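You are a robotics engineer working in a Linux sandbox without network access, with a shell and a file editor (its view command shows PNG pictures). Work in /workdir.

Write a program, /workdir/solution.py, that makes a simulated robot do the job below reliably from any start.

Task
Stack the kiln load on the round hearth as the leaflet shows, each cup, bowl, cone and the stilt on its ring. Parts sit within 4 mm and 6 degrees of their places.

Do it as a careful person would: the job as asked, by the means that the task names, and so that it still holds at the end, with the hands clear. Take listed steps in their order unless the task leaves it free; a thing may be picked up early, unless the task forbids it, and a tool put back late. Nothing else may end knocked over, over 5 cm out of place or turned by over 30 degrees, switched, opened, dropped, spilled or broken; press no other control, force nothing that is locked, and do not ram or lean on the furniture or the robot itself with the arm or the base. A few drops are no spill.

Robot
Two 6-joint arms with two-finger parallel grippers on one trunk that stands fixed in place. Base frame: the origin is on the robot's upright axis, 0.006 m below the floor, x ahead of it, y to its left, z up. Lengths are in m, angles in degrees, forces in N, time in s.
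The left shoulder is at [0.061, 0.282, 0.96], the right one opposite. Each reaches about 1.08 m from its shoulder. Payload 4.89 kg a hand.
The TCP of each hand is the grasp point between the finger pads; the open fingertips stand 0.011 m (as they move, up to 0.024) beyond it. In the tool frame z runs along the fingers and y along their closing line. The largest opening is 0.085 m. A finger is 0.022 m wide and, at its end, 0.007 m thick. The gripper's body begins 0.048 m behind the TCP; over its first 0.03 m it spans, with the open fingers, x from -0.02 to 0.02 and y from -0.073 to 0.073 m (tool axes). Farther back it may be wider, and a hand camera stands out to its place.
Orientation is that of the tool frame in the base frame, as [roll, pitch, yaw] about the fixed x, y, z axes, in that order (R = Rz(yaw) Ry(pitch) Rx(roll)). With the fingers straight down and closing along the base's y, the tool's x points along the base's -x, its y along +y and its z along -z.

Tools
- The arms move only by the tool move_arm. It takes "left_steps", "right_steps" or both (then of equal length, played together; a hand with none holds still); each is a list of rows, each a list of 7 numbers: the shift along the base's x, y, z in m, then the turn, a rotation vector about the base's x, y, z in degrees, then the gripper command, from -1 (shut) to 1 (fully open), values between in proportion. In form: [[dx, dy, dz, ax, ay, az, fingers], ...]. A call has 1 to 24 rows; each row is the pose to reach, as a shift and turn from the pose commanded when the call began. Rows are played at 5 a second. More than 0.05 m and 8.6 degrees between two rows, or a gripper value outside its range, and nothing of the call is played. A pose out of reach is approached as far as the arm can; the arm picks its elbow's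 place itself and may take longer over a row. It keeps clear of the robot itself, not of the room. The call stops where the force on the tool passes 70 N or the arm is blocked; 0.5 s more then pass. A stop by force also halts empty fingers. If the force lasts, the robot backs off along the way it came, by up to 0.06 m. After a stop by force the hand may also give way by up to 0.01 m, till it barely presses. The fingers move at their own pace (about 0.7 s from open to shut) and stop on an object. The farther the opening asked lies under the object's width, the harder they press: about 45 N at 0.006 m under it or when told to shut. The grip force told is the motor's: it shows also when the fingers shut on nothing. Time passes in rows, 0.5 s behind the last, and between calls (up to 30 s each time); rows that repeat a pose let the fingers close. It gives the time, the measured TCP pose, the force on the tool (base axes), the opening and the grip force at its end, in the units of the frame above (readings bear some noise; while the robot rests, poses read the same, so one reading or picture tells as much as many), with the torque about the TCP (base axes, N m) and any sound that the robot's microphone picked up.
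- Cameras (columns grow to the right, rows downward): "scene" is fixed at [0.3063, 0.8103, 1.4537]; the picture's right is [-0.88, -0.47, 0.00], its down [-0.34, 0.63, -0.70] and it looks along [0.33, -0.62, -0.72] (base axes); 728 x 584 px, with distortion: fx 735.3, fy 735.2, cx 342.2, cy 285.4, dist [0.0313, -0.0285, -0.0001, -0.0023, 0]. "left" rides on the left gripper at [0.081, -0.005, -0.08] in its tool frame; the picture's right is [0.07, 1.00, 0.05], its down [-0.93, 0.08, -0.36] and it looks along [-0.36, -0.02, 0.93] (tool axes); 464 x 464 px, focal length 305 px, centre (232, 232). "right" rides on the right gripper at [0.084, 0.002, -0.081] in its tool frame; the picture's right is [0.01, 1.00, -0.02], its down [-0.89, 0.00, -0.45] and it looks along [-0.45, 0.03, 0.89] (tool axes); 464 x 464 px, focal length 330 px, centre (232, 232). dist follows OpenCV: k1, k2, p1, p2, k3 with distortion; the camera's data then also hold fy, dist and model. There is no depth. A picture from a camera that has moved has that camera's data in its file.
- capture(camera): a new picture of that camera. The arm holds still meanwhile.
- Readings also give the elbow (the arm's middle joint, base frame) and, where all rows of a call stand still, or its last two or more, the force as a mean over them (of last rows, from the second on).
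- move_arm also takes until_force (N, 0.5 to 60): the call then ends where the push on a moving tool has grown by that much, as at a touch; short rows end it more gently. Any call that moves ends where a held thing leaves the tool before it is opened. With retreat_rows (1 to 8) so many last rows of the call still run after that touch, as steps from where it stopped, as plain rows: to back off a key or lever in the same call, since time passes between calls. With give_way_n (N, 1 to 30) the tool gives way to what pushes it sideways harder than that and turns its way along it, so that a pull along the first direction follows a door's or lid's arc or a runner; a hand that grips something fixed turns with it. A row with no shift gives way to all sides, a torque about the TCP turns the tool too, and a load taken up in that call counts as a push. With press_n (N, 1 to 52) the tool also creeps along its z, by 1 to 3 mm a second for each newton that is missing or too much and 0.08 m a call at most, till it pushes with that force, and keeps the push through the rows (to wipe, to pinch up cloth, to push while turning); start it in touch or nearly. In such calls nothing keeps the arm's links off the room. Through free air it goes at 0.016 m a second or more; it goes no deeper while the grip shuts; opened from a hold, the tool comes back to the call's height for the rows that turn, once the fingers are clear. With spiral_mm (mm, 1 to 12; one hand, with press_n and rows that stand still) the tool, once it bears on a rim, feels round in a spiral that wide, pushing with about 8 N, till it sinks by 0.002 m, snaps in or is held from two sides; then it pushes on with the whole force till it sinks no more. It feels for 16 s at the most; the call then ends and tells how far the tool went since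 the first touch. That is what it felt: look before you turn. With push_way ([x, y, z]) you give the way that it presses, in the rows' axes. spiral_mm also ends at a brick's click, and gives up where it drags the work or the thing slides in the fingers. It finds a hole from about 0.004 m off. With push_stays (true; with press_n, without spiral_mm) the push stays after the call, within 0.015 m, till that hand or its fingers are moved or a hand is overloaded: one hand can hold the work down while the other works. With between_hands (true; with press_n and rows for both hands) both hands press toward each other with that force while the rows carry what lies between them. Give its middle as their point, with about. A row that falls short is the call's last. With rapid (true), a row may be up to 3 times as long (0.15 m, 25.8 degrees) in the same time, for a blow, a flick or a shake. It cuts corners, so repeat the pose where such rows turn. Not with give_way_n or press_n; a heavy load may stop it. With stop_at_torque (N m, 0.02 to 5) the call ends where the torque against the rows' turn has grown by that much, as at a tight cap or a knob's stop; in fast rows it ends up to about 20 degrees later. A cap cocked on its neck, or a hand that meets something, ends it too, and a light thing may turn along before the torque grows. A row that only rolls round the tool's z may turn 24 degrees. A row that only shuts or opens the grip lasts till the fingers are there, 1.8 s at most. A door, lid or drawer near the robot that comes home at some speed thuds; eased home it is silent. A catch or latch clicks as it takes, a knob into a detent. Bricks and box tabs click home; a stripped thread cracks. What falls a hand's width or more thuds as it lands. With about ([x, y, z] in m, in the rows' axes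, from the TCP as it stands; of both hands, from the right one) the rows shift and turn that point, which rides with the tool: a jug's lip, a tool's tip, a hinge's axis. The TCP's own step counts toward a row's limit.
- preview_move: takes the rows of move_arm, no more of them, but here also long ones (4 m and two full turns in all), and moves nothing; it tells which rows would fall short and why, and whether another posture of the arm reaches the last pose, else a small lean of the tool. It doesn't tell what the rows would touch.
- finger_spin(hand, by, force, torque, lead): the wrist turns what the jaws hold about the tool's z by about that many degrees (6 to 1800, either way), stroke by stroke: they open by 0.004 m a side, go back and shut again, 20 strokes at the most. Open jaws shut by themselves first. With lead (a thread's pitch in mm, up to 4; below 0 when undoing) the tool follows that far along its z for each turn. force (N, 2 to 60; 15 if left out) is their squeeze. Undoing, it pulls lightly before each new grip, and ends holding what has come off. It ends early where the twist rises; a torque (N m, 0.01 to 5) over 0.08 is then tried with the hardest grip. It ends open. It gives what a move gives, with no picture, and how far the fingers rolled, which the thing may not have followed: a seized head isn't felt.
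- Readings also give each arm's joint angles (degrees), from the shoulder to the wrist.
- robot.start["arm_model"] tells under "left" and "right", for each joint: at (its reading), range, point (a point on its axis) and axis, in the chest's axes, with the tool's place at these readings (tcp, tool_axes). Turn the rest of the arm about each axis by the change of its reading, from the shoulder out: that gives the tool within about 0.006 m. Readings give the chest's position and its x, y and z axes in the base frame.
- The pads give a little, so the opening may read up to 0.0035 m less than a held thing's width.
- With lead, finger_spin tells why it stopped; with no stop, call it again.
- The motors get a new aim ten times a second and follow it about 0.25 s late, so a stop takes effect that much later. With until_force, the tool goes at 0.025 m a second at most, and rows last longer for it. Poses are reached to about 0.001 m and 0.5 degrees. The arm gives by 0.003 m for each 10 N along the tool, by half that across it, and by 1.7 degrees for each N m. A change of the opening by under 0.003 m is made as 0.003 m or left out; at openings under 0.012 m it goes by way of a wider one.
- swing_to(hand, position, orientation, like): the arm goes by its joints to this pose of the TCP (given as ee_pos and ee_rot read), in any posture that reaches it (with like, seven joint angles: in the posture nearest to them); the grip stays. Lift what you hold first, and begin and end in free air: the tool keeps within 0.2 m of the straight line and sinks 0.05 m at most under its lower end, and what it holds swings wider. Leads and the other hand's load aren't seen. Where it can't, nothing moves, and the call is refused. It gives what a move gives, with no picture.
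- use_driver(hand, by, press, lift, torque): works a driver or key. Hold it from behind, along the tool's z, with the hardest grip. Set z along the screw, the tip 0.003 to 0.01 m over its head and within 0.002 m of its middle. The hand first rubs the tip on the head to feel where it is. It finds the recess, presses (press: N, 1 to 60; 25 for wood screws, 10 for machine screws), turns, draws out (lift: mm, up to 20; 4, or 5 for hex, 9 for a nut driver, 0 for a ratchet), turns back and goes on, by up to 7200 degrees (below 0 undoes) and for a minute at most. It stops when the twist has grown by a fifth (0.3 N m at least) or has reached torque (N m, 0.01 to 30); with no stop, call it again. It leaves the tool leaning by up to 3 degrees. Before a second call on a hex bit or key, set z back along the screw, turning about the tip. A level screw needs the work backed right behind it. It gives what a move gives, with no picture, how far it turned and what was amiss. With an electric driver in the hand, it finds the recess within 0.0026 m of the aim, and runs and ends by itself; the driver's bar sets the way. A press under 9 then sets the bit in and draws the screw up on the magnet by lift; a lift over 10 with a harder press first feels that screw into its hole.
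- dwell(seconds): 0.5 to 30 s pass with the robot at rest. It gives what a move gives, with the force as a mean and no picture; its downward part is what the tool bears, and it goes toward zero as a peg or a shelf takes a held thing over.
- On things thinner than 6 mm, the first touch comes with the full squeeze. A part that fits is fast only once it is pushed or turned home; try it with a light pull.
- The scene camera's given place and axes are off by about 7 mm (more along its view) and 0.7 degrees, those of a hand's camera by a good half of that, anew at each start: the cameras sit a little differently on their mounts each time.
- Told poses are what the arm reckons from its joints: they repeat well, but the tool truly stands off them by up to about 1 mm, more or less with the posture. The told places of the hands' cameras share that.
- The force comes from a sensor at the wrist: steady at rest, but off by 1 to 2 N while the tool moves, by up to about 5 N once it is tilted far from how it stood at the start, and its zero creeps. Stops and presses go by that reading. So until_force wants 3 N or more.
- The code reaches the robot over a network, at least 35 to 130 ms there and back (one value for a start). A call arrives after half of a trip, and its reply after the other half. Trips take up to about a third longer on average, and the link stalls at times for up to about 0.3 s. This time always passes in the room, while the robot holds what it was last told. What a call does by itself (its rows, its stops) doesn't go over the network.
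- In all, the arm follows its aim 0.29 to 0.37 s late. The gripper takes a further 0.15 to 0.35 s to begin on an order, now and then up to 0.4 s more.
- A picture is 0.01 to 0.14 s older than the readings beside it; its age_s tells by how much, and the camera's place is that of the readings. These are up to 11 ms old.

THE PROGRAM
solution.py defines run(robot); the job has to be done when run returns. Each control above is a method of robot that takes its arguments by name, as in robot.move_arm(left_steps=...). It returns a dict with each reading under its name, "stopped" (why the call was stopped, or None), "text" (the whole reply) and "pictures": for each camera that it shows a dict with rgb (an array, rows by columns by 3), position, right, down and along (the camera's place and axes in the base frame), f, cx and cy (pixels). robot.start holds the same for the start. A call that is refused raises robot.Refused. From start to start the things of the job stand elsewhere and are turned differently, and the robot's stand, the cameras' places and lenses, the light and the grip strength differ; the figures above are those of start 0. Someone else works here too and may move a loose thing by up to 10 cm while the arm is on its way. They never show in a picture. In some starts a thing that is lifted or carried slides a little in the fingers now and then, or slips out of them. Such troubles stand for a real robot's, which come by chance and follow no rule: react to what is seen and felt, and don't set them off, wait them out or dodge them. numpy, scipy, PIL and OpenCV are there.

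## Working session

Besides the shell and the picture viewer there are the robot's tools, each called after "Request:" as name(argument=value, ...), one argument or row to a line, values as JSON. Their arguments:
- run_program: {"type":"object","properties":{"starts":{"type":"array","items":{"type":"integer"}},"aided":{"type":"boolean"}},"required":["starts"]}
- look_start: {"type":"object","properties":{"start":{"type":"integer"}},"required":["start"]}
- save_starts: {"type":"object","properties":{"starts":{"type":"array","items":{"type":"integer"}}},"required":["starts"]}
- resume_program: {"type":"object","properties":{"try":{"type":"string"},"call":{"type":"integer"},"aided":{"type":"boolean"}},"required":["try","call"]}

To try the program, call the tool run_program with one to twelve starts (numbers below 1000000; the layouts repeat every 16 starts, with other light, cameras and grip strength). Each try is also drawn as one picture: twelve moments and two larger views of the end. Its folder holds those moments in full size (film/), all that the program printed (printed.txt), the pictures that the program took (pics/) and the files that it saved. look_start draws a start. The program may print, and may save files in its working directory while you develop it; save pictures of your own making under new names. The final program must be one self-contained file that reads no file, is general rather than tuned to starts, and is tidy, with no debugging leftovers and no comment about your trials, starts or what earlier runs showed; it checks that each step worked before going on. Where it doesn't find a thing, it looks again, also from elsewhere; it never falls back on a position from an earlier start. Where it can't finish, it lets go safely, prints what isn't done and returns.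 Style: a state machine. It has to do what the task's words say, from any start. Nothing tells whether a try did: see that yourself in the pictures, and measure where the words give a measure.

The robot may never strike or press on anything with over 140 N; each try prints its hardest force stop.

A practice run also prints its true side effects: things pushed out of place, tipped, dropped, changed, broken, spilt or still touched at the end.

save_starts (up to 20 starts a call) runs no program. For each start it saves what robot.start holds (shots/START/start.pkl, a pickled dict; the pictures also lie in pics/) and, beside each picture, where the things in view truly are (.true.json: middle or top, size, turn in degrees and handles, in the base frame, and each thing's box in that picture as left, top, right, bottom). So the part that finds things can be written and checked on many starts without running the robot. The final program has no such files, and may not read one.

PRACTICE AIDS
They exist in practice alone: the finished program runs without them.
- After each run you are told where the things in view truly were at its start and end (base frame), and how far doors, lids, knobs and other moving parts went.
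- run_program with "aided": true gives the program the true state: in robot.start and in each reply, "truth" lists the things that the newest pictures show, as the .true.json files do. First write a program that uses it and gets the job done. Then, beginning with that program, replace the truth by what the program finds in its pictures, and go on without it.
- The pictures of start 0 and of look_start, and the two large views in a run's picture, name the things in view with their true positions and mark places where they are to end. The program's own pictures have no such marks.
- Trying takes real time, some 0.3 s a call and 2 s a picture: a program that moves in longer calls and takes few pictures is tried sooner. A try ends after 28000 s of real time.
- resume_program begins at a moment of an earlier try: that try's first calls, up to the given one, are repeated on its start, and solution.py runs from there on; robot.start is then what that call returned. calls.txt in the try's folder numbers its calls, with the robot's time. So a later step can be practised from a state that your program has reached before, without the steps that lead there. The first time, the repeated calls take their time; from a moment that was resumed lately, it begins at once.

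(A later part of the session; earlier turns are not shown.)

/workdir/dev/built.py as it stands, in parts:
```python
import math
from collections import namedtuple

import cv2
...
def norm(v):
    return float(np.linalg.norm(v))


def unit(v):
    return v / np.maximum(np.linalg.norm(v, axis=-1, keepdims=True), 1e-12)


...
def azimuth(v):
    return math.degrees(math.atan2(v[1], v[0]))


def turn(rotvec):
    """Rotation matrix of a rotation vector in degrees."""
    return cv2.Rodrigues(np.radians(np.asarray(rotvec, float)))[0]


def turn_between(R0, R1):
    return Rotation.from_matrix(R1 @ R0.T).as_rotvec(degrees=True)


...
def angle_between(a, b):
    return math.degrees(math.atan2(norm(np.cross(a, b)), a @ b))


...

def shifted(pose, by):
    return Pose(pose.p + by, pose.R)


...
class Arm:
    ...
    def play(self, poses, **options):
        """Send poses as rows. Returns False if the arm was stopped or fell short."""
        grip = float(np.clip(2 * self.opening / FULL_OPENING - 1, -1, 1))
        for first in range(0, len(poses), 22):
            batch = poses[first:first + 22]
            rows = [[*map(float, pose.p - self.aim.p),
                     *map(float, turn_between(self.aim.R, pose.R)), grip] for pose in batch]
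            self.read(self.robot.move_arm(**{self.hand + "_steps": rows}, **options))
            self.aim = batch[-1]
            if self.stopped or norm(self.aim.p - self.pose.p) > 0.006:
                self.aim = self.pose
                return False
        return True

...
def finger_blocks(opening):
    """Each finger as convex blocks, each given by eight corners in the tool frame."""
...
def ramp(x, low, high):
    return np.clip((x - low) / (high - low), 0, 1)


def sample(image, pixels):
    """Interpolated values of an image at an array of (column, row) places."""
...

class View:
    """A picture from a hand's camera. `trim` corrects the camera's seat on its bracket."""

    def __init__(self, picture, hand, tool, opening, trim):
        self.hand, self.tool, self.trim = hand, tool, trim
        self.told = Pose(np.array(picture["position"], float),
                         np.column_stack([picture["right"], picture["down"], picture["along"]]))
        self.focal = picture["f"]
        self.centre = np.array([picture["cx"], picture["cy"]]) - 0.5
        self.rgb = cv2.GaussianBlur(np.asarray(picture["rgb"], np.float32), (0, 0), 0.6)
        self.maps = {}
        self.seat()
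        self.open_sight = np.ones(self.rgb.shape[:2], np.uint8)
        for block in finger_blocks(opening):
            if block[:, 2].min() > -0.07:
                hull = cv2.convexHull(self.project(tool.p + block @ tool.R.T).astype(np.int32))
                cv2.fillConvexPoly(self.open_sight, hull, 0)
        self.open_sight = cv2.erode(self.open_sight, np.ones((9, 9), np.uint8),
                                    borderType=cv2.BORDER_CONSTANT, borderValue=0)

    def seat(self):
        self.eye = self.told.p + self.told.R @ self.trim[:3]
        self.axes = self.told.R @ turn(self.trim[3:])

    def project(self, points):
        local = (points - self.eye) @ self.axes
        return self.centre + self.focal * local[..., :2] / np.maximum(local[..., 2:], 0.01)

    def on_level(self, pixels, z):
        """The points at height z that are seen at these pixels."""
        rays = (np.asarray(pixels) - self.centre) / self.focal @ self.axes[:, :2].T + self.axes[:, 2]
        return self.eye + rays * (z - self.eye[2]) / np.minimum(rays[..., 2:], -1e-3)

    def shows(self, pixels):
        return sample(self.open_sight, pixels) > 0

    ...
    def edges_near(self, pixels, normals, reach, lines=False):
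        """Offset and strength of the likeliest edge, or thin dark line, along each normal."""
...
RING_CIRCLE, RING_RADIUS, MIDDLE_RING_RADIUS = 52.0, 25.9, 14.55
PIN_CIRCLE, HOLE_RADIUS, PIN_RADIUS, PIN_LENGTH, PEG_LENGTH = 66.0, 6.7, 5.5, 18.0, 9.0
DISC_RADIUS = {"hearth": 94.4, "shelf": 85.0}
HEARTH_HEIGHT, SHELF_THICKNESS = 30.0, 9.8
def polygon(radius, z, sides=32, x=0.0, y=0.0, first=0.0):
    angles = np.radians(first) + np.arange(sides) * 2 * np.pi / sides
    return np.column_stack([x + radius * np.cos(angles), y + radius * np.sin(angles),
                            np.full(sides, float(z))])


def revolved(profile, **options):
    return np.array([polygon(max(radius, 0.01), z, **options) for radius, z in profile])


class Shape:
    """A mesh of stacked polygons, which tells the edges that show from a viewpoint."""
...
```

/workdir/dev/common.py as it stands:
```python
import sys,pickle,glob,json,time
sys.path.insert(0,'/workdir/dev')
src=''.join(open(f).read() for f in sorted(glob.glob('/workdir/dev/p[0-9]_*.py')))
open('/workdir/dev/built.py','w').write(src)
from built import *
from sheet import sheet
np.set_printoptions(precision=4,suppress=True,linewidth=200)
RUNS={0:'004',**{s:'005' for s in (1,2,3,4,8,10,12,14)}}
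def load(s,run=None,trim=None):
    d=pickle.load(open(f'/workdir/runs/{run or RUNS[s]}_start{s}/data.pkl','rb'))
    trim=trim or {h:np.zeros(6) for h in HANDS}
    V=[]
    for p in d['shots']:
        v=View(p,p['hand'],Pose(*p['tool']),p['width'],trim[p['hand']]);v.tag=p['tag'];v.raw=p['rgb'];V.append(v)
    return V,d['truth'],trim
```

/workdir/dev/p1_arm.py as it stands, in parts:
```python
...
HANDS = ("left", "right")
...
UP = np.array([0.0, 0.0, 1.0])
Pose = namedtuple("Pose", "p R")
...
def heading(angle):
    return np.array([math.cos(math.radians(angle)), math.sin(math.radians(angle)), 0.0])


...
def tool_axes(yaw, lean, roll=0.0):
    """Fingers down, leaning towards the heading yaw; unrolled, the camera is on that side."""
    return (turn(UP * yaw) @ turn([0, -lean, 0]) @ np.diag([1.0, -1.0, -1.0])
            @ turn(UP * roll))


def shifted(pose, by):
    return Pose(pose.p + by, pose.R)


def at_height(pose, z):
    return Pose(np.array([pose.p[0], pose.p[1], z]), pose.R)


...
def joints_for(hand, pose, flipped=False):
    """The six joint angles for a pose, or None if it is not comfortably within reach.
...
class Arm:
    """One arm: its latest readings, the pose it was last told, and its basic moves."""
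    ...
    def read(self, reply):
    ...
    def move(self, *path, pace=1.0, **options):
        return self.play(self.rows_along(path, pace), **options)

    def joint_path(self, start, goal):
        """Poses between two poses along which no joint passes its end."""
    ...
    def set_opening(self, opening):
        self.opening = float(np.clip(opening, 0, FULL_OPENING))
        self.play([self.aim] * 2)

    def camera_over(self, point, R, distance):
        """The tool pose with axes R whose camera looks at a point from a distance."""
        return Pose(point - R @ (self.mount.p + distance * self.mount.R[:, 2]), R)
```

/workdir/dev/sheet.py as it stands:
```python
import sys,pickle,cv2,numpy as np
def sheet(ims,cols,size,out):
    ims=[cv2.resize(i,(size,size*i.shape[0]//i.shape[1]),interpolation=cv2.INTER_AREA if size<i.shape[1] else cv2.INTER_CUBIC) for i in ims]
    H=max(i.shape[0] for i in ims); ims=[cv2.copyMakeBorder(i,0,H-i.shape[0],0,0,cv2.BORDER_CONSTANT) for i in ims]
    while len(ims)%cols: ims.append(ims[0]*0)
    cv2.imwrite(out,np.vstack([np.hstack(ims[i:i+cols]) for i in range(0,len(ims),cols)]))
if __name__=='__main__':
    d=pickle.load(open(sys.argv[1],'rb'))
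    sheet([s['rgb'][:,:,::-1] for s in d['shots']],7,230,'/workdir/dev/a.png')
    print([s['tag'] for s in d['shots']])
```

```bash
cd /workdir; sed -n '46,56p' runs/006_start0/calls.txt | tr '\n' ';'; cat > dev/x1.py <<'E'

class Log:
    def __init__(s,r): s.r=r; s.start=r.start; s.Refused=r.Refused
    def __getattr__(s,n):
        def f(**k):
            o=getattr(s.r,n)(**k)
            for l in o['text'].split('\n'):
                if not l.startswith(('left_','right_','chest','t:','taken')) and 'joints allow' not in l: print('   >>',l[:300])
            return o
        return f
def run(robot):
    np.set_printoptions(precision=4,suppress=True,linewidth=200)
    robot=Log(robot)
    st=dict(robot.start); st['pictures']={h:robot.capture(camera=h)['pictures'][h] for h in HANDS}; robot.start=st
    a=Arm(robot,'left'); b=Arm(robot,'right')
    def show(t): print(t,a.pose.p,a.joints,a.force,a.width)
    show('0')
    P=at_height(a.camera_over(np.array([.67,-.2,.695]),tool_axes(160,-25),0.175),0.86)
    print(joints_for('left',P)); a.move(*a.joint_path(a.aim,P)); show('1')
    a.move(shifted(a.aim,UP*0.12)); show('2')
    a.move(*a.joint_path(a.aim,Pose(np.array([.6,.4,1.1]),tool_axes(180,0)))); show('3')
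    c=np.array([0.838,0.443,0.7168]); az=34
    P=Pose(np.array([.72,.42,1.05]),tool_axes(20,65,90)); q=joints_for('left',P,True); print(q)
    a.read(robot.swing_to(hand='left',position=P.p.tolist(),orientation=Rotation.from_matrix(P.R).as_euler('xyz',degrees=True).tolist(),like=np.insert(q,2,0).tolist())); a.aim=P; show('swing')
    robot.capture(camera='scene')
    az=10
    a.opening=0.04
    R=tool_axes(az,64,90)
    rim=c-0.095*heading(az)
    G=Pose(rim-0.004*R[:,2],R)
    pre=shifted(G,-0.03*R[:,2])
    a.move(*a.joint_path(a.aim,at_height(pre,0.85))); a.move(pre); show('pre')
    a.move(G,until_force=8); show('in'); robot.capture(camera='left'); robot.capture(camera='scene')
    a.set_opening(0); show('shut'); robot.capture(camera='left')
    a.move(Pose(G.p+UP*0.02,tool_axes(az,74,90)),pace=0.3); show('up1'); robot.capture(camera='left')
    a.move(Pose(G.p+UP*0.06,tool_axes(az,78,90)),pace=0.3); show('up2'); robot.capture(camera='left')
    a.move(Pose(G.p+UP*0.14,tool_axes(az,90,90)),pace=0.5); show('up3'); robot.capture(camera='left')
    print([t for t in robot.capture(camera='scene')['truth'] if 'shelf' in t['name']])
    o=robot.dwell(seconds=5); print(o['left_force'],o['left_ft_torque'],o['left_grasp_force'])
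    print([t for t in robot.capture(camera='scene')['truth'] if 'shelf' in t['name']])
E
cat dev/p1_arm.py dev/x1.py > solution.py
```

```text
46 71.3 s move_arm;47 71.5 s capture;48 73.5 s move_arm;49 75.1 s move_arm;50 76.1 s move_arm;51 76.2 s capture;52 77.3 s move_arm;53 78.3 s move_arm;54 78.4 s capture;55 79.5 s move_arm;56 79.6 s capture;
```

Request:
resume_program(
  try="006_start0",
  call=48,
  aided=true,
)

```text
start 0: the program ran to its end; ended at 105 s after 23 calls; force stops 0; side effects: kiln shelf0 is still touched; picture: runs/007_start0/film.png
truly, at the start (base frame, m): witness cone middle [0.607, 0.021, 0.699], turned -88.0 degrees; raw-glazed cup middle [0.677, 0.284, 0.705], turned -39.0 degrees; tall kiln prop middle [0.708, 0.347, 0.721], turned 93.0 degrees; raw-glazed cup middle [0.767, 0.576, 0.705], turned -150.0 degrees; tall kiln prop middle [0.753, -0.122, 0.721], turned 23.0 degrees; raw-glazed cup middle [0.63, 0.153, 0.705], turned 153.0 degrees; tall kiln prop middle [0.569, 0.337, 0.721], turned 168.0 degrees; kiln shelf middle [0.838, 0.443, 0.717], turned -116.0 degrees; witness cone middle [0.707, 0.2, 0.699], turned 83.0 degrees; raw-glazed bowl middle [0.678, 0.024, 0.694], turned -73.0 degrees; short kiln prop middle [0.588, 0.54, 0.715], turned -66.0 degrees; raw-glazed bowl middle [0.688, -0.076, 0.694], turned 39.0 degrees; short kiln prop middle [0.744, -0.197, 0.715], turned 119.0 degrees; raw-glazed bowl middle [0.67, -0.2, 0.694], turned -136.0 degrees; short kiln prop middle [0.727, -0.246, 0.715], turned -155.0 degrees; kiln shelf middle [0.896, -0.092, 0.717], turned -64.0 degrees
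truly, at the end (base frame, m): witness cone middle [0.607, 0.021, 0.699], turned -88.0 degrees; raw-glazed cup middle [0.767, 0.576, 0.705], turned -150.0 degrees; tall kiln prop middle [0.753, -0.122, 0.721], turned 23.0 degrees; raw-glazed cup middle [0.645, 0.214, 0.705], turned 153.0 degrees; kiln shelf middle [0.841, 0.443, 0.856], turned -116.0 degrees; witness cone middle [0.707, 0.2, 0.699], turned 83.0 degrees; raw-glazed bowl middle [0.678, 0.024, 0.694], turned -73.0 degrees; short kiln prop middle [0.588, 0.54, 0.715], turned -66.0 degrees; raw-glazed bowl middle [0.688, -0.076, 0.694], turned 39.0 degrees; short kiln prop middle [0.744, -0.197, 0.715], turned 119.0 degrees; raw-glazed bowl middle [0.67, -0.2, 0.694], turned -136.0 degrees; short kiln prop middle [0.727, -0.246, 0.715], turned -155.0 degrees; kiln shelf middle [0.896, -0.092, 0.717], turned -64.0 degrees; kiln stilt middle [0.658, 0.101, 0.685], turned 34.0 degrees; raw-glazed pot middle [0.613, 0.443, 0.699], turned -90.0 degrees; wing nut middle [0.766, 0.71, 0.689], turned -86.0 degrees
0 [ 0.6179 -0.1713  0.8595] [ 42.6  50.6  91.8 195.1 108.4  13.5] [ 0.9 -0.6 -4.5] 0.0852
[ 38.6504  48.4335  72.7671 145.0374  97.7673  17.0085]
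   >> left hand out of reach, approached as far as the arm can: row 4 (row 4: the arm would meet the other arm; short by 0.004 m and 6.0 degrees)
1 [ 0.648  -0.1878  0.8593] [ 40.4  48.6  80.7 165.1 102.6  15.7] [-5.4  0.4 -5. ] 0.0852
   >> left hand out of reach, approached as far as the arm can: row 1 (row 1: the arm would meet the other arm; short by 0.005 m and 0.0 degrees)
2 [ 0.6478 -0.1882  0.8698] [ 40.7  48.   80.4 164.4 103.6  15.8] [ -5.5  -3.3 -13.3] 0.0852
   >> left hand out of reach, approached as far as the arm can: row 1 (row 1: the arm would meet the other arm; short by 0.021 m and 1.0 degrees)
3 [ 0.6477 -0.1882  0.8697] [ 40.8  48.   80.4 164.3 103.6  15.8] [ -5.4  -3.5 -13.1] 0.0852
[  -7.5497   15.3441   93.6119   -6.5702 -101.2677  -84.6693]
swing [0.7197 0.4203 1.0506] [  -7.6   15.3   93.7   -6.5 -101.2  -84.7] [ 3.2 -1.2 -3.3] 0.0852
pre [0.7145 0.421  0.7317] [-12.9  42.1 110.7  36.9 -87.4 -91.3] [ 2.6 -1.4 -3.4] 0.04
in [0.7407 0.4258 0.7184] [-12.7  45.5 105.8  35.5 -87.5 -91.2] [ 2.3 -1.4 -4. ] 0.04
shut [0.7415 0.426  0.7225] [-12.7  45.3 106.5  37.5 -87.5 -91.3] [ 1.9 -1.3  4.6] 0.0175
up1 [0.7408 0.426  0.7389] [-12.9  45.4 111.2  51.3 -87.2 -90.4] [ 4.  -0.6 -3.5] 0.0115
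up2 [0.7409 0.4263 0.7778] [-12.8  41.2 113.   51.9 -87.4 -90.8] [  3.3  -1.1 -10.5] 0.01
up3 [0.7403 0.4259 0.8578] [-12.8  35.2 117.8  62.8 -87.3 -90. ] [  4.7  -0.5 -11.7] 0.01
[{'name': 'kiln shelf', 'centre': [0.841, 0.443, 0.856], 'size': [0.188, 0.191, 0.01], 'yaw': -116.0, 'tilt': 1, 'foot_top_z': [0.849, 0.864]}, {'name': 'kiln shelf', 'centre': [0.896, -0.092, 0.717], 'size': [0.188, 0.191, 0.01], 'yaw': -64.0, 'tilt': 0, 'foot_top_z': [0.712, 0.721]}]
[4.5, -0.5, -11.7] [0.06, -0.16, 0.15] 44.7
[{'name': 'kiln shelf', 'centre': [0.841, 0.443, 0.856], 'size': [0.188, 0.191, 0.01], 'yaw': -116.0, 'tilt': 1, 'foot_top_z': [0.848, 0.864]}, {'name': 'kiln shelf', 'centre': [0.896, -0.092, 0.717], 'size': [0.188, 0.191, 0.01], 'yaw': -64.0, 'tilt': 0, 'foot_top_z': [0.712, 0.721]}]
```

```bash
cd /workdir
python3 - <<'E'
s=open('dev/p2_view.py').read()
a=s.index('class View:'); b=s.index('    def seat(self):')
s=s[:a]+'''def stamp(mask, pixels, value):
    cv2.fillConvexPoly(mask, cv2.convexHull(pixels.clip(-3000, 3000).astype(np.int32)), value)


def square(size):
    return np.ones((size, size), np.uint8)


class Camera:
    """What is learnt about a hand's camera: its seat on the bracket and its colour cast."""

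    def __init__(self):
        self.trim = np.zeros(6)
        self.felt = np.array([-0.2, -0.14])

    def learn_felt(self, views):
        tints = np.vstack([view.tint[::4, ::4].reshape(-1, 2) for view in views])
        green = tints[(tints[:, 0] < -0.05) & (tints[:, 1] < 0.08)]
        if len(green) > 500:
            self.felt = np.median(green, axis=0)


class View:
    """A picture from a hand's camera, with its geometry and maps of what it shows."""

    def __init__(self, picture, camera, tool, opening):
        self.camera, self.tool = camera, tool
        self.told = Pose(np.array(picture["position"], float),
                         np.column_stack([picture["right"], picture["down"], picture["along"]]))
        self.focal = picture["f"]
        self.centre = np.array([picture["cx"], picture["cy"]]) - 0.5
        self.rgb = cv2.GaussianBlur(np.asarray(picture["rgb"], np.float32), (0, 0), 0.6)
        self.tint = np.log((self.rgb[..., ::2] + 8) / (self.rgb[..., 1:2] + 8))
        self.seat()
        sight = np.ones(self.rgb.shape[:2], np.uint8)
        for block in finger_blocks(opening):
            if block[:, 2].min() > -0.07:
                stamp(sight, self.project(tool.p + block @ tool.R.T), 0)
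        self.sight = cv2.erode(sight, square(7), borderType=cv2.BORDER_CONSTANT, borderValue=0)

    @cached_property
    def colours(self):
        """For each colour of the kit, how well each pixel fits it (0 to 1)."""
        warm, cool = np.moveaxis(self.tint - self.camera.felt, 2, 0)
        green = self.rgb[..., 1]
        ridge = cv2.morphologyEx(np.log(green + 8), cv2.MORPH_TOPHAT, square(15))
        groove = cv2.morphologyEx(green, cv2.MORPH_BLACKHAT, square(5))
        maps = {
            "blue": ramp(cool - 0.5 * warm.clip(0), 0.08, 0.2) * ramp(warm, 0.25, 0.15),
            "tan": ramp(warm, 0.12, 0.24) * ramp(warm - cool, 0.18, 0.32) * ramp(warm, 0.9, 0.7),
            "red": ramp(warm, 0.5, 0.7) * ramp(warm - cool, 0.45, 0.7),
            "pink": ramp(warm, 0.3, 0.5) * ramp(warm + cool, 0.42, 0.65),
            "white": (ramp(warm, 0.03, 0.09) * ramp(cool, -0.08, -0.02)
                      * ramp(warm - cool, 0.45, 0.33) * ramp(green, 110, 150)),
            "rim": ramp(ridge, 0.1, 0.25) * ramp(warm, 0.33, 0.22) * ramp(cool, 0.2, 0.1),
            "felt": ramp(np.hypot(warm, cool), 0.22, 0.12) * ramp(green, 25, 40),
            "line": cv2.GaussianBlur(ramp(groove, 6, 25), (0, 0), 1.2) * 1.5,
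        }
        return {name: values.astype(np.float32) for name, values in maps.items()}

    @cached_property
    def edge_field(self):
        """Edge strength and direction, as a vector at twice the gradient's angle."""
        level = 22 * np.sqrt(self.rgb + 8)
        dx, dy = (cv2.Sobel(level, cv2.CV_32F, *order) / 4 for order in ((1, 0), (0, 1)))
        field = np.dstack([(dx * dx - dy * dy).sum(axis=2), 2 * (dx * dy).sum(axis=2)])
        power = (dx * dx + dy * dy).sum(axis=2)
        field /= (0.5 * (power + cv2.dilate(power, square(3))) + 200)[..., None]
        return cv2.GaussianBlur(field, (0, 0), 0.8)

'''+s[b:]
s=s.replace('self.trim[:3]','self.camera.trim[:3]').replace('turn(self.trim[3:])','turn(self.camera.trim[3:])').replace('self.open_sight','self.sight')
open('dev/p2_view.py','w').write(s)
s=open('dev/p1_arm.py').read()
s=s.replace("from collections import namedtuple\n","from collections import Counter, namedtuple\nfrom functools import cached_property\nfrom itertools import combinations, product\n")
s=s.replace("-168.0","-171.0").replace("168.0","171.0")
s=s.replace('''def shifted(pose, by):''','''def upright(p, yaw=0.0):
    return Pose(np.asarray(p, float), turn(UP * yaw))


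def yaw_of(pose):
    return azimuth(pose.R[:, 0])


def tilt_of(pose):
    return angle_between(pose.R[:, 2], UP)


def apart(p, q):
    """Distance seen from above."""
    return np.linalg.norm((p - q)[..., :2], axis=-1)


def compose(a, b):
    return Pose(a.p + a.R @ b.p, a.R @ b.R)


def inverse(pose):
    return Pose(-pose.R.T @ pose.p, pose.R.T)


def placed(points, pose):
    return pose.p + points @ pose.R.T


def shifted(pose, by):''')
s=s.replace('''            if self.stopped or norm(self.aim.p - self.pose.p) > 0.006:
''','''            if (self.stopped or norm(self.aim.p - self.pose.p) > 0.007
                    or norm(turn_between(self.aim.R, self.pose.R)) > 3):
''')
open('dev/p1_arm.py','w').write(s)
s=open('dev/p3_shape.py').read()
s=s.replace('66.0, 6.7, 5.5, 18.0, 9.0','66.0, 6.7, 5.6, 19.8, 10.0')
s+='''

class Kind:
    """A sort of small part. Its frame lies in the middle of its foot, z along its axis.

    period: degrees after which it looks the same, 0 if it is round.
    probes: points that show its colour from any side.
    bulk:   (radius, top) of cylinders that enclose it.
    grip:   (width, height, distance from the axis) of where the pads take it.
    """

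    def __init__(self, name, scale, lofts, colour, probes, bulk, grip, period=0):
        self.name, self.colour, self.period = name, colour, period
        self.shape = Shape([rings * scale for rings in lofts])
        self.corners = np.vstack([rings.reshape(-1, 3) for rings in lofts]) * scale
        self.probes = np.vstack(probes) * scale
        self.bulk = np.array(bulk) * scale[1:]
        self.radius, self.height = self.bulk.max(axis=0)
        self.width, self.grip_height, self.grip_offset = np.array(grip) * scale[[0, 2, 0]]
        self.middle = UP * self.height / 2

    def contour(self, eye):
        points, tangents = self.shape.contour(eye)
        return points, tangents, np.zeros(len(points), bool)


class Disc:
    """The hearth or a shelf. Its frame lies in the middle of its top, x towards a peg or hole."""

    period = 120
    middle = np.zeros(3)

    def __init__(self, name, scale):
        self.name = name
        self.radius = DISC_RADIUS[name] * scale[0]
        self.height = (SHELF_THICKNESS if name == "shelf" else HEARTH_HEIGHT) * scale[2]
        self.corners = np.vstack([polygon(self.radius, 0), polygon(self.radius, -self.height)])
        circles = [(0, 0, DISC_RADIUS[name], 48, False), (0, 0, MIDDLE_RING_RADIUS, 20, True)]
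        circles += [(RING_CIRCLE, angle, RING_RADIUS, 36, True) for angle in (60, 180, 300)]
        if name == "shelf":
            circles += [(PIN_CIRCLE, angle, HOLE_RADIUS, 8, False) for angle in (0, 120, 240)]
        self.points = scale * np.vstack([distance * heading(angle) + polygon(radius, 0, count)
                                         for distance, angle, radius, count, _ in circles])
        self.outward = np.vstack([polygon(1, 0, circle[3]) for circle in circles])
        self.lines = np.concatenate([np.full(*circle[3:]) for circle in circles])

    def contour(self, eye):
        shown = np.ones(len(self.points), bool)
        shown[:48] = ((eye - self.points) * self.outward).sum(axis=1)[:48] < 0
        return self.points[shown], np.cross(UP, self.outward[shown]), self.lines[shown]


def build_kit(across, upwards):
    """Models of all parts, for the given lengths of a kit unit."""
    scale = np.array([across, across, upwards])

    def prop(name, top):
        body = top - PIN_LENGTH
        profile = [(0, 0), (12.4, 0), (12.4, body), (PIN_RADIUS, body), (PIN_RADIUS, top - 3.7),
                   (3.9, top), (0, top)]
        return Kind(name, scale, [revolved(profile)], "tan",
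                    [polygon(7, body - 3, 5), polygon(3, 20, 3)],
                    [(12.2, body), (PIN_RADIUS, top)], (24.0, body - 16, 0))

    cup = [(0, 0), (15.4, 0), (18.7, 8), (20.4, 22), (20.7, 40), (20.4, 54.4), (19.4, 55.4),
           (16.9, 54.6), (16.9, 22), (15.4, 8), (12, 4.5), (0, 4)]
    bowl = [(0, 0), (15.7, 0), (21.1, 8), (23.8, 17), (24.5, 25), (24.8, 32.8), (23.8, 33.8),
            (21.3, 32.7), (21, 17), (15.7, 6), (11, 4), (0, 4)]
    pot = [(0, 0), (24.5, 0), (27.1, 6), (27.4, 16), (25.6, 25), (20.2, 33), (18, 39), (18.5, 42.2),
           (17.5, 43.5), (14.9, 42.4), (15.5, 38), (23, 25), (23, 8), (19, 4.5), (0, 4)]
    cone = [revolved([(0, 0), (11.1, 0), (11.1, 11.8), (9.6, 13.3), (0, 13.3)]),
            np.array([polygon(radius, z, 3, x, first=60)
                      for radius, z, x in ((8.3, 13.3, 0), (2.7, 43.3, 3.7), (0.01, 43.3, 3.7))])]
    leg = np.array([[7.3, -4.8, 0], [25.2, -4.8, 0], [25.2, 4.8, 0], [7.3, 4.8, 0], [4.4, 7.6, 0]])
    star = np.vstack([leg @ turn(UP * angle).T for angle in (0, 120, 240)])
    stilt = [np.array([star / 1000, star, star + 10 * UP, star / 1000 + 10 * UP])]

    kinds = [
        Disc("hearth", scale), Disc("shelf", scale), prop("tall prop", 87.8), prop("short prop", 74.1),
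        Kind("cup", scale, [revolved(cup)], "blue", [polygon(16, 50, 8)], [(20.6, 55.5)], (40.5, 41, 0)),
        Kind("bowl", scale, [revolved(bowl)], "rim", [polygon(23, 33.5, 12)], [(24.7, 33.7)], (48.6, 26, 0)),
        Kind("pot", scale, [revolved(pot)], "red", [polygon(22, 20, 8)], [(27.3, 28), (21, 43.6)], (54, 19, 0)),
        Kind("cone", scale, cone, "pink", [polygon(1.5, 20, 3), polygon(1, 27, 2)],
             [(11.1, 13.3), (7.5, 43.4)], (22, 8, 0), period=360),
        Kind("stilt", scale, stilt, "white", [polygon(5, 10, 6)], [(25.4, 15.6)], (9, 5, 19), period=120),
    ]
    return {kind.name: kind for kind in kinds}


# --------------------------------------------------------------------------
# Fitting models to pictures
# --------------------------------------------------------------------------

Sighting = namedtuple("Sighting", "kind pose quality")
Match = namedtuple("Match", "points pixels normals offsets weights")
GOOD_FIT = 0.55


def freedoms(shifts=(), turns=()):
    """Ways in which a fit may move a model: about 3 mm along, or 6 degrees about, each axis."""
    return np.array([[*(0.003 * axis), 0, 0, 0] for axis in shifts]
                    + [[0, 0, 0, *(6.0 * axis)] for axis in turns])


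def standing(kind, height_free=False):
    return freedoms(np.eye(3)[:2 + height_free], [UP] if kind.period else [])


def outline(kind, pose, view):
    points, tangents, lines = kind.contour((view.eye - pose.p) @ pose.R)
    return placed(points, pose), tangents @ pose.R.T, lines


def in_sight(kind, pose, view):
    return view.shows(view.project(placed(kind.corners[::3], pose))).mean() > 0.8


def match(kind, pose, view, reach):
    """Pair the model's contour with the edges within `reach` pixels of it."""
    points, tangents, lines = outline(kind, pose, view)
    pixels, normals = view.normals(points, tangents)
    offsets, strengths = view.edges_near(pixels, normals, reach)
    weights = ramp(strengths, 5, 16)
    if lines.any():
        offsets[lines], strengths = view.edges_near(pixels[lines], normals[lines], reach, lines=True)
        weights[lines] = ramp(strengths, 1, 6)
    shown = view.shows(pixels)
    return Match(*(values[shown] for values in (points, pixels, normals, offsets, weights)))


def fit(kind, pose, views, moves, reaches=(3.5, 2.5, 2)):
    """Refine a pose on the edges. The quality is the share of the contour that is borne out."""
    quality = 0.0
    for reach in reaches:
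        pivot = placed(kind.middle, pose)
        matches = [match(kind, pose, view, reach) for view in views]
        if sum(len(m.points) for m in matches) < 20:
            return Sighting(kind, pose, 0.0)
        slopes = []
        for view, m in zip(views, matches):
            motion = moves[:, None, :3] + np.cross(np.radians(moves[:, None, 3:]), m.points - pivot)
            change = (view.project(m.points + 0.01 * motion) - m.pixels) / 0.01
            slopes.append((change * m.normals).sum(axis=2).T)
        slopes = np.vstack(slopes)
        offsets = np.concatenate([m.offsets for m in matches])
        weights = np.concatenate([m.weights for m in matches])
        step = np.zeros(len(moves))
        for spread in (reach / 2, reach / 3, 0.6, 0.5):
            weighted = slopes.T * weights / (1 + ((offsets - slopes @ step) / spread) ** 2)
            step = np.linalg.solve(weighted @ slopes + np.eye(len(moves)), weighted @ offsets)
        shift, spin = (step @ moves)[:3], turn((step @ moves)[3:])
        pose = Pose(pivot + shift + spin @ (pose.p - pivot), spin @ pose.R)
        quality = float(np.mean(weights * ramp(np.abs(offsets - slopes @ step), 1.4, 0.7)))
    return Sighting(kind, pose, quality)


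def lattice(radius, step, axes=np.eye(3)[:2]):
    """Shifts on a square grid within a circle."""
    ticks = np.arange(-int(radius / step), int(radius / step) + 1) * step
    grid = np.stack(np.meshgrid(ticks, ticks), axis=-1).reshape(-1, 2)
    return grid[np.linalg.norm(grid, axis=1) <= radius + 1e-9] @ axes


def best_poses(kind, poses, shifts, views, count=1):
    """The poses, each with its best shift, whose contours lie best on the pictures' edges."""
    ranked = []
    for pose in poses:
        score = np.zeros(len(shifts))
        for view in views:
            points, tangents, lines = outline(kind, pose, view)
            nx, ny = view.normals(points, tangents)[1].T
            pixels = view.project(points + shifts[:, None])
            field = sample(view.edge_field, pixels)
            support = field[..., 0] * (nx * nx - ny * ny) + field[..., 1] * 2 * nx * ny
            if lines.any():
                support[:, lines] = sample(view.colours["line"], pixels[:, lines])
            score += support.mean(axis=1)
        ranked.append((score.max(), shifted(pose, shifts[score.argmax()])))
    return [pose for _, pose in sorted(ranked, key=lambda entry: -entry[0])[:count]]


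def best_fit(kind, poses, views, moves):
    return max((fit(kind, pose, views, moves) for pose in poses), key=lambda seen: seen.quality)


def locate(kind, pose, views, radius, any_yaw=False, height_free=False):
    """Find a thing that stands within a radius of a pose."""
    step = 5 if isinstance(kind, Disc) else 15
    yaws = range(0, kind.period, step) if any_yaw and kind.period else [0]
    poses = [Pose(pose.p, turn(UP * yaw) @ pose.R) for yaw in yaws]
    pixel = min(norm(view.eye - pose.p) / view.focal for view in views)
    poses = best_poses(kind, poses, lattice(radius, 2 * pixel), views, count=3)
    return best_fit(kind, poses, views, standing(kind, height_free))


def colour_scores(kind, axes, feet, views):
    """How well a part at each of these places would account for the colours seen there."""
    probes = kind.probes @ axes.T
    halo = probes.mean(axis=0) + polygon(apart(kind.corners @ axes.T, probes.mean(axis=0)).max() + 0.009, 0, 6)
    total, seen = np.zeros(len(feet)), np.zeros(len(feet))
    for view in views:
        near = view.shows(view.project(feet + probes.mean(axis=0)))
        pixels = view.project(feet[near, None] + np.vstack([probes, halo]))
        values = sample(cv2.dilate(view.colours[kind.colour], square(3)), pixels)
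        shown = view.shows(pixels[:, :len(probes)]).all(axis=1)
        total[near] += shown * (values[:, :len(probes)].mean(axis=1) - 0.6 * values[:, len(probes):].mean(axis=1))
        seen[near] += shown
    return total / np.maximum(seen, 1)


def peaks(places, scores, least, spacing, most):
    found = []
    scores = scores.copy()
    while len(scores) and len(found) < most and scores.max() > least:
        crest = (apart(places, places[scores.argmax()]) < spacing / 2) & (scores > scores.max() - 0.1)
        found.append(np.array([*places[crest, :2].mean(axis=0), places[scores.argmax(), 2]]))
        scores[apart(places, found[-1]) < spacing] = 0
    return found


def nearest_views(kind, pose, views, count=3):
    showing = [view for view in views if in_sight(kind, pose, view)]
    return sorted(showing, key=lambda view: norm(view.eye - pose.p))[:count]


def detect_standing(kind, feet, views, height_free=False):
    """Sightings of a kind standing at any of these places."""
    found = []
    for foot in peaks(feet, colour_scores(kind, np.eye(3), feet, views), 0.5, 0.02, 12):
        chosen = nearest_views(kind, upright(foot), views)
        if chosen:
            found.append(locate(kind, upright(foot), chosen, 0.008, True, height_free))
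    return [seen for seen in found if seen.quality > GOOD_FIT]


def round_patches(view):
    """Middles of the large, bright, round patches in a picture taken from above, as rays."""
    level, cell, half = view.eye[2] - 0.5, 0.003, 130
    middle = view.on_level(view.centre, level)
    ticks = np.arange(-half, half + 1) * cell
    ground = middle + np.stack([*np.meshgrid(ticks, ticks), np.zeros((len(ticks),) * 2)], axis=-1)
    red = cv2.GaussianBlur(np.log(sample(view.rgb[..., 0], view.project(ground)) + 20), (0, 0), 1)
    dx, dy = (cv2.Sobel(red, cv2.CV_32F, *order) for order in ((1, 0), (0, 1)))
    size = np.sqrt(dx * dx + dy * dy + 0.25)
    best = np.zeros_like(red)
    for radius in range(19, 52):
        x, y = np.meshgrid(*[np.arange(-radius - 1, radius + 2.0)] * 2)
        ring = ramp(np.abs(np.hypot(x, y) - radius), 1, 0)
        ring /= -ring.sum() * radius
        best = np.maximum(best, cv2.filter2D(dx / size, -1, x * ring, borderType=cv2.BORDER_CONSTANT)
                          + cv2.filter2D(dy / size, -1, y * ring, borderType=cv2.BORDER_CONSTANT))
    return [view.project(p) for p in peaks(ground.reshape(-1, 3), best.ravel(), 0.55, 0.08, 5)]


def find_disc_row(views):
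    """Rough middles of the right shelf, the hearth and the left shelf, or None."""
    patches = [(view, pixel) for view in views for pixel in round_patches(view)]
    if len(patches) < 4:
        return None

    def spots(z):
        return np.array([view.on_level(pixel, z) for view, pixel in patches])

    def agreement(z):
        return ramp(apart(spots(z)[:, None], spots(z)), 0.04, 0).sum() - len(patches)

    level = max(np.arange(0.55, 1.0, 0.004), key=agreement)
    if agreement(level) < 1:
        return None
    discs = sorted(peaks(spots(level), np.ones(len(patches)), 0, 0.1, 8), key=lambda p: p[1])
    rows = [row for row in combinations(discs, 3)
            if all(0.16 < apart(row[1], end) < 0.42 for end in row[::2])
            and angle_between(row[1] - row[0], row[2] - row[1]) < 50]
    return rows[0] if len(rows) == 1 else None


def adjust(discs, across, sightings):
    """Fit the discs' poses, the kit's size and the cameras' seats to all pictures at once.

    sightings: (view, index of the disc, its model points in kit units, Match).
    """
    views = {view for view, *_ in sightings}
    cameras = list(dict.fromkeys(view.camera for view, *_ in sightings))
    seat_spread = np.tile([0.005] * 3 + [0.4] * 3, len(cameras))

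    def unpack(x):
        for camera, trim in zip(cameras, x[13:].reshape(-1, 6)):
            camera.trim = trim.copy()
        for view in views:
            view.seat()
        return [upright(row[:3], row[3]) for row in x[:12].reshape(3, 4)], x[12]

    def misfit(x):
        poses, size = unpack(x)
        errors = [m.weights * (((view.project(placed(points * size, poses[i])) - m.pixels)
                                * m.normals).sum(axis=1) - m.offsets)
                  for view, i, points, m in sightings]
        return np.concatenate([*errors, x[13:] / seat_spread])

    first = np.concatenate([*([*disc.p, yaw_of(disc)] for disc in discs), [across],
                            *(camera.trim for camera in cameras)])
    sizes = np.concatenate([np.tile([0.001] * 3 + [1], 3), [1e-5], seat_spread / 4])
    return unpack(least_squares(misfit, first, x_scale=sizes, loss="soft_l1", f_scale=0.4, max_nfev=25).x)


def calibrate(row, views):
    """From rough middles: the three discs' poses and the length of a kit unit across."""
    names = ("shelf", "hearth", "shelf")

    def sight(across, i, view, radius):
        disc = Disc(names[i], np.full(3, across))
        return locate(disc, upright(row[i]), [view], radius, any_yaw=True, height_free=True)

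    pairs = [(i, view) for i, view in product(range(3), views)
             if view.shows(view.project(row[i] + polygon(0.07, 0, 8))).mean() > 0.8]
    if {i for i, _ in pairs} != {0, 1, 2}:
        return None
    closest = min(pairs, key=lambda pair: apart(pair[1].eye, row[pair[0]]) + (pair[0] == 1))
    trials = [(sight(across, *closest, 0.016), across) for across in np.arange(0.82e-3, 1.32e-3, 0.05e-3)]
    seen, across = max(trials, key=lambda trial: trial[0].quality)
    across *= (closest[1].eye - row[closest[0]])[2] / (closest[1].eye - seen.pose.p)[2]
    discs, sightings = [None] * 3, []
    for i, view in pairs:
        seen = sight(across, i, view, 0.02)
        seen = fit(seen.kind, seen.pose, [view], standing(seen.kind, True))
        if seen.quality > GOOD_FIT:
            m = match(seen.kind, seen.pose, view, 2)
            sightings.append((view, i, placed(m.points, inverse(seen.pose)) / across, m))
            discs[i] = seen.pose
    counts = Counter(view.camera for view in {view for view, *_ in sightings})
    if any(disc is None for disc in discs) or len(counts) < 2 or min(counts.values()) < 3:
        return None
    return adjust(discs, across, sightings)
'''
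open('dev/p3_shape.py','w').write(s)
s=open('dev/common.py').read()
s=s[:s.index('def load')]+'''def load(s,run=None):
    d=pickle.load(open(f'/workdir/runs/{run or RUNS[s]}_start{s}/data.pkl','rb'))
    cams={h:Camera() for h in HANDS}
    V=[]
    for p in d['shots']:
        v=View(p,cams[p['hand']],Pose(*p['tool']),p['width']);v.tag=p['tag'];v.raw=p['rgb'];V.append(v)
    for c in cams.values(): c.learn_felt([v for v in V if v.camera is c])
    return V,d['truth'],cams
def overlay(v,items,zoom=None,size=464):
    px=[v.project(outline(k,p,v)[0]) for k,p in items]
    if zoom: c=(px[0].max(0)+px[0].min(0))/2;z=size/np.ptp(px[0],axis=0).max()/zoom
    else: c=np.array([232,232]);z=size/464
    im=cv2.warpAffine(v.raw[:,:,::-1].copy(),np.array([[z,0,size/2-z*c[0]],[0,z,size/2-z*c[1]]]),(size,size),flags=cv2.INTER_CUBIC)
    for q in (np.vstack(px) if px else []): cv2.circle(im,tuple(np.round((q-c)*z+size/2).astype(int).tolist()),1 if zoom else 0,(255,0,255),-1)
    return im
'''
open('dev/common.py','w').write(s)
E
cat > dev/t_det.py <<'E'
from common import *
for s in RUNS:
    V,T,cams=load(s);t0=time.time()
    row=find_disc_row([v for v in V if v.tag=='high']);t1=time.time()
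    if row is None: print(s,'no row',[len(round_patches(v)) for v in V if v.tag=='high']);continue
    U=[v for v in V if v.tag in('mid','cal','hearth')]
    discs,ac=calibrate(row,U);t2=time.time()
    sz=[t['size'][2] for t in T if 'tall' in t['name']][0]/88
    kit=build_kit(ac,sz);tz=discs[1].p[2]-30*sz
    feet=discs[1].p*[1,1,0]+UP*tz+lattice(0.62,0.004);back=np.cross(unit(discs[2].p-discs[0].p),UP)
    feet=feet[np.abs((feet-discs[1].p)@back+.07)<.3]
    for d in discs: feet=feet[apart(feet,d.p)>.08]
    out=[]
    for k in kit.values():
        if isinstance(k,Kind):
            F=detect_standing(k,feet,U);tt=[np.array(t['centre']) for t in T if k.name.split()[0] in t['name']]
            out.append(k.name[:5]+' '+' '.join('%.2f(%.1f)'%(f.quality,min([apart(f.pose.p,c) for c in tt]+[.999])*1e3) for f in sorted(F,key=lambda f:-f.quality)))
    print(s,'rough err',np.round([(r-d.p)*1e3 for r,d in zip(row,discs)]).tolist(),'%.4f'%(ac*1e3),'t',np.round([t1-t0,t2-t1,time.time()-t2],1));print('   ',' | '.join(out))
E
export OMP_NUM_THREADS=1; time python3 dev/t_det.py
```

```text
0 rough err [[-0.0, 6.0, -8.0], [-4.0, 5.0, 6.0], [-4.0, 8.0, -8.0]] 1.1131 t [0.8 3.2 1.7]
    tall  0.95(0.8) 0.94(1.5) 0.81(203.2) 0.76(73.4) 0.75(123.1) | short 0.93(0.9) 0.87(4.0) 0.79(4.0) | cup 0.99(0.9) 0.79(0.8) 0.65(0.9) | bowl 0.65(1.3) 0.64(1.6) 0.63(1.3) | pot 0.71(999.0) | cone 0.72(1.7) 0.66(0.9) | stilt 
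1 no row [3, 2, 1, 2]
2 rough err [[1.0, -2.0, -9.0], [-3.0, 0.0, 6.0], [-1.0, 2.0, -9.0]] 0.9569 t [0.8 3.1 1.7]
    tall  0.67(1.3) 0.66(1.7) | short 0.72(0.9) 0.64(1.4) 0.64(2.7) 0.55(74.4) | cup 0.70(0.5) 0.59(0.7) 0.55(0.5) | bowl 0.79(0.6) 0.61(4.9) | pot 0.58(999.0) | cone 0.74(1.0) 0.60(3.7) | stilt 0.59(999.0)
3 rough err [[-1.0, 4.0, -8.0], [-4.0, 3.0, 5.0], [-1.0, 0.0, -8.0]] 0.9815 t [0.8 3.1 1.9]
    tall  0.74(521.8) 0.73(0.4) 0.62(3.6) | short 0.89(0.5) 0.85(0.5) 0.82(2.3) | cup 0.74(0.8) 0.60(4.7) 0.59(0.5) | bowl 0.80(0.7) 0.70(5.5) 0.69(0.3) | pot 0.76(999.0) | cone 0.94(0.2) 0.83(0.3) 0.59(349.5) | stilt 0.63(999.0)
4 rough err [[0.0, -2.0, -15.0], [-1.0, 2.0, 3.0], [2.0, 0.0, -14.0]] 1.0904 t [0.8 2.9 1.8]
    tall  0.94(1.9) 0.89(4.5) 0.73(132.5) 0.68(0.3) 0.60(372.4) | short 0.98(4.3) 0.95(5.7) 0.70(3.1) | cup 0.76(3.0) 0.75(5.2) 0.56(3.1) | bowl 0.97(3.7) 0.74(4.7) 0.57(0.9) | pot 0.61(999.0) | cone 0.82(1.4) 0.72(4.8) | stilt 
8 rough err [[6.0, -1.0, -2.0], [2.0, 1.0, 10.0], [2.0, 1.0, -3.0]] 1.0170 t [0.8 3.  1.7]
    tall  0.94(2.3) 0.90(3.6) 0.78(115.9) 0.78(138.3) 0.66(1.7) | short 0.87(2.2) 0.87(2.2) 0.84(0.3) 0.72(117.7) 0.63(4.8) 0.56(114.4) | cup 0.85(0.3) 0.83(0.2) 0.60(0.2) | bowl 0.84(2.1) 0.72(0.7) 0.65(0.2) | pot 0.63(999.0) | cone 0.97(0.5) 0.75(0.8) | stilt 
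10 rough err [[-1.0, 6.0, -16.0], [-4.0, 8.0, -2.0], [-0.0, 9.0, -17.0]] 0.9188 t [0.8 2.7 1.6]
    tall  0.92(0.9) 0.83(0.5) 0.71(203.5) 0.71(0.5) | short 0.84(0.7) 0.82(0.4) 0.62(0.5) 0.59(183.4) 0.56(137.5) | cup 0.77(0.1) 0.65(0.3) | bowl 0.87(0.2) 0.76(0.8) 0.73(0.4) | pot 0.62(999.0) | cone 0.94(0.3) 0.70(0.2) | stilt 0.60(999.0)
12 rough err [[1.0, -1.0, -17.0], [-2.0, 5.0, -1.0], [3.0, -1.0, -17.0]] 1.1523 t [0.7 2.3 1.8]
    tall  0.89(1.2) 0.70(0.7) 0.66(163.4) 0.57(1.2) 0.55(122.1) | short 0.94(0.7) 0.91(0.9) 0.75(1.1) | cup 0.97(1.0) 0.86(1.4) 0.82(1.0) | bowl 0.89(0.4) 0.88(0.4) 0.80(0.9) | pot 0.57(999.0) | cone 0.88(0.8) 0.75(2.0) | stilt 0.62(999.0)
14 rough err [[-0.0, 7.0, -21.0], [-0.0, 3.0, -6.0], [1.0, 6.0, -21.0]] 1.0394 t [0.8 2.9 1.9]
    tall  0.92(0.5) 0.66(5.6) 0.64(4.3) | short 0.69(1.0) 0.63(122.2) 0.62(69.6) 0.56(7.0) | cup 0.95(1.0) 0.75(1.7) | bowl 0.80(1.2) 0.79(0.9) 0.64(1.0) | pot  | cone 0.89(1.9) 0.64(0.5) | stilt 0.73(999.0)
real	0m46.676s
user	0m46.168s
sys	0m1.024s
```

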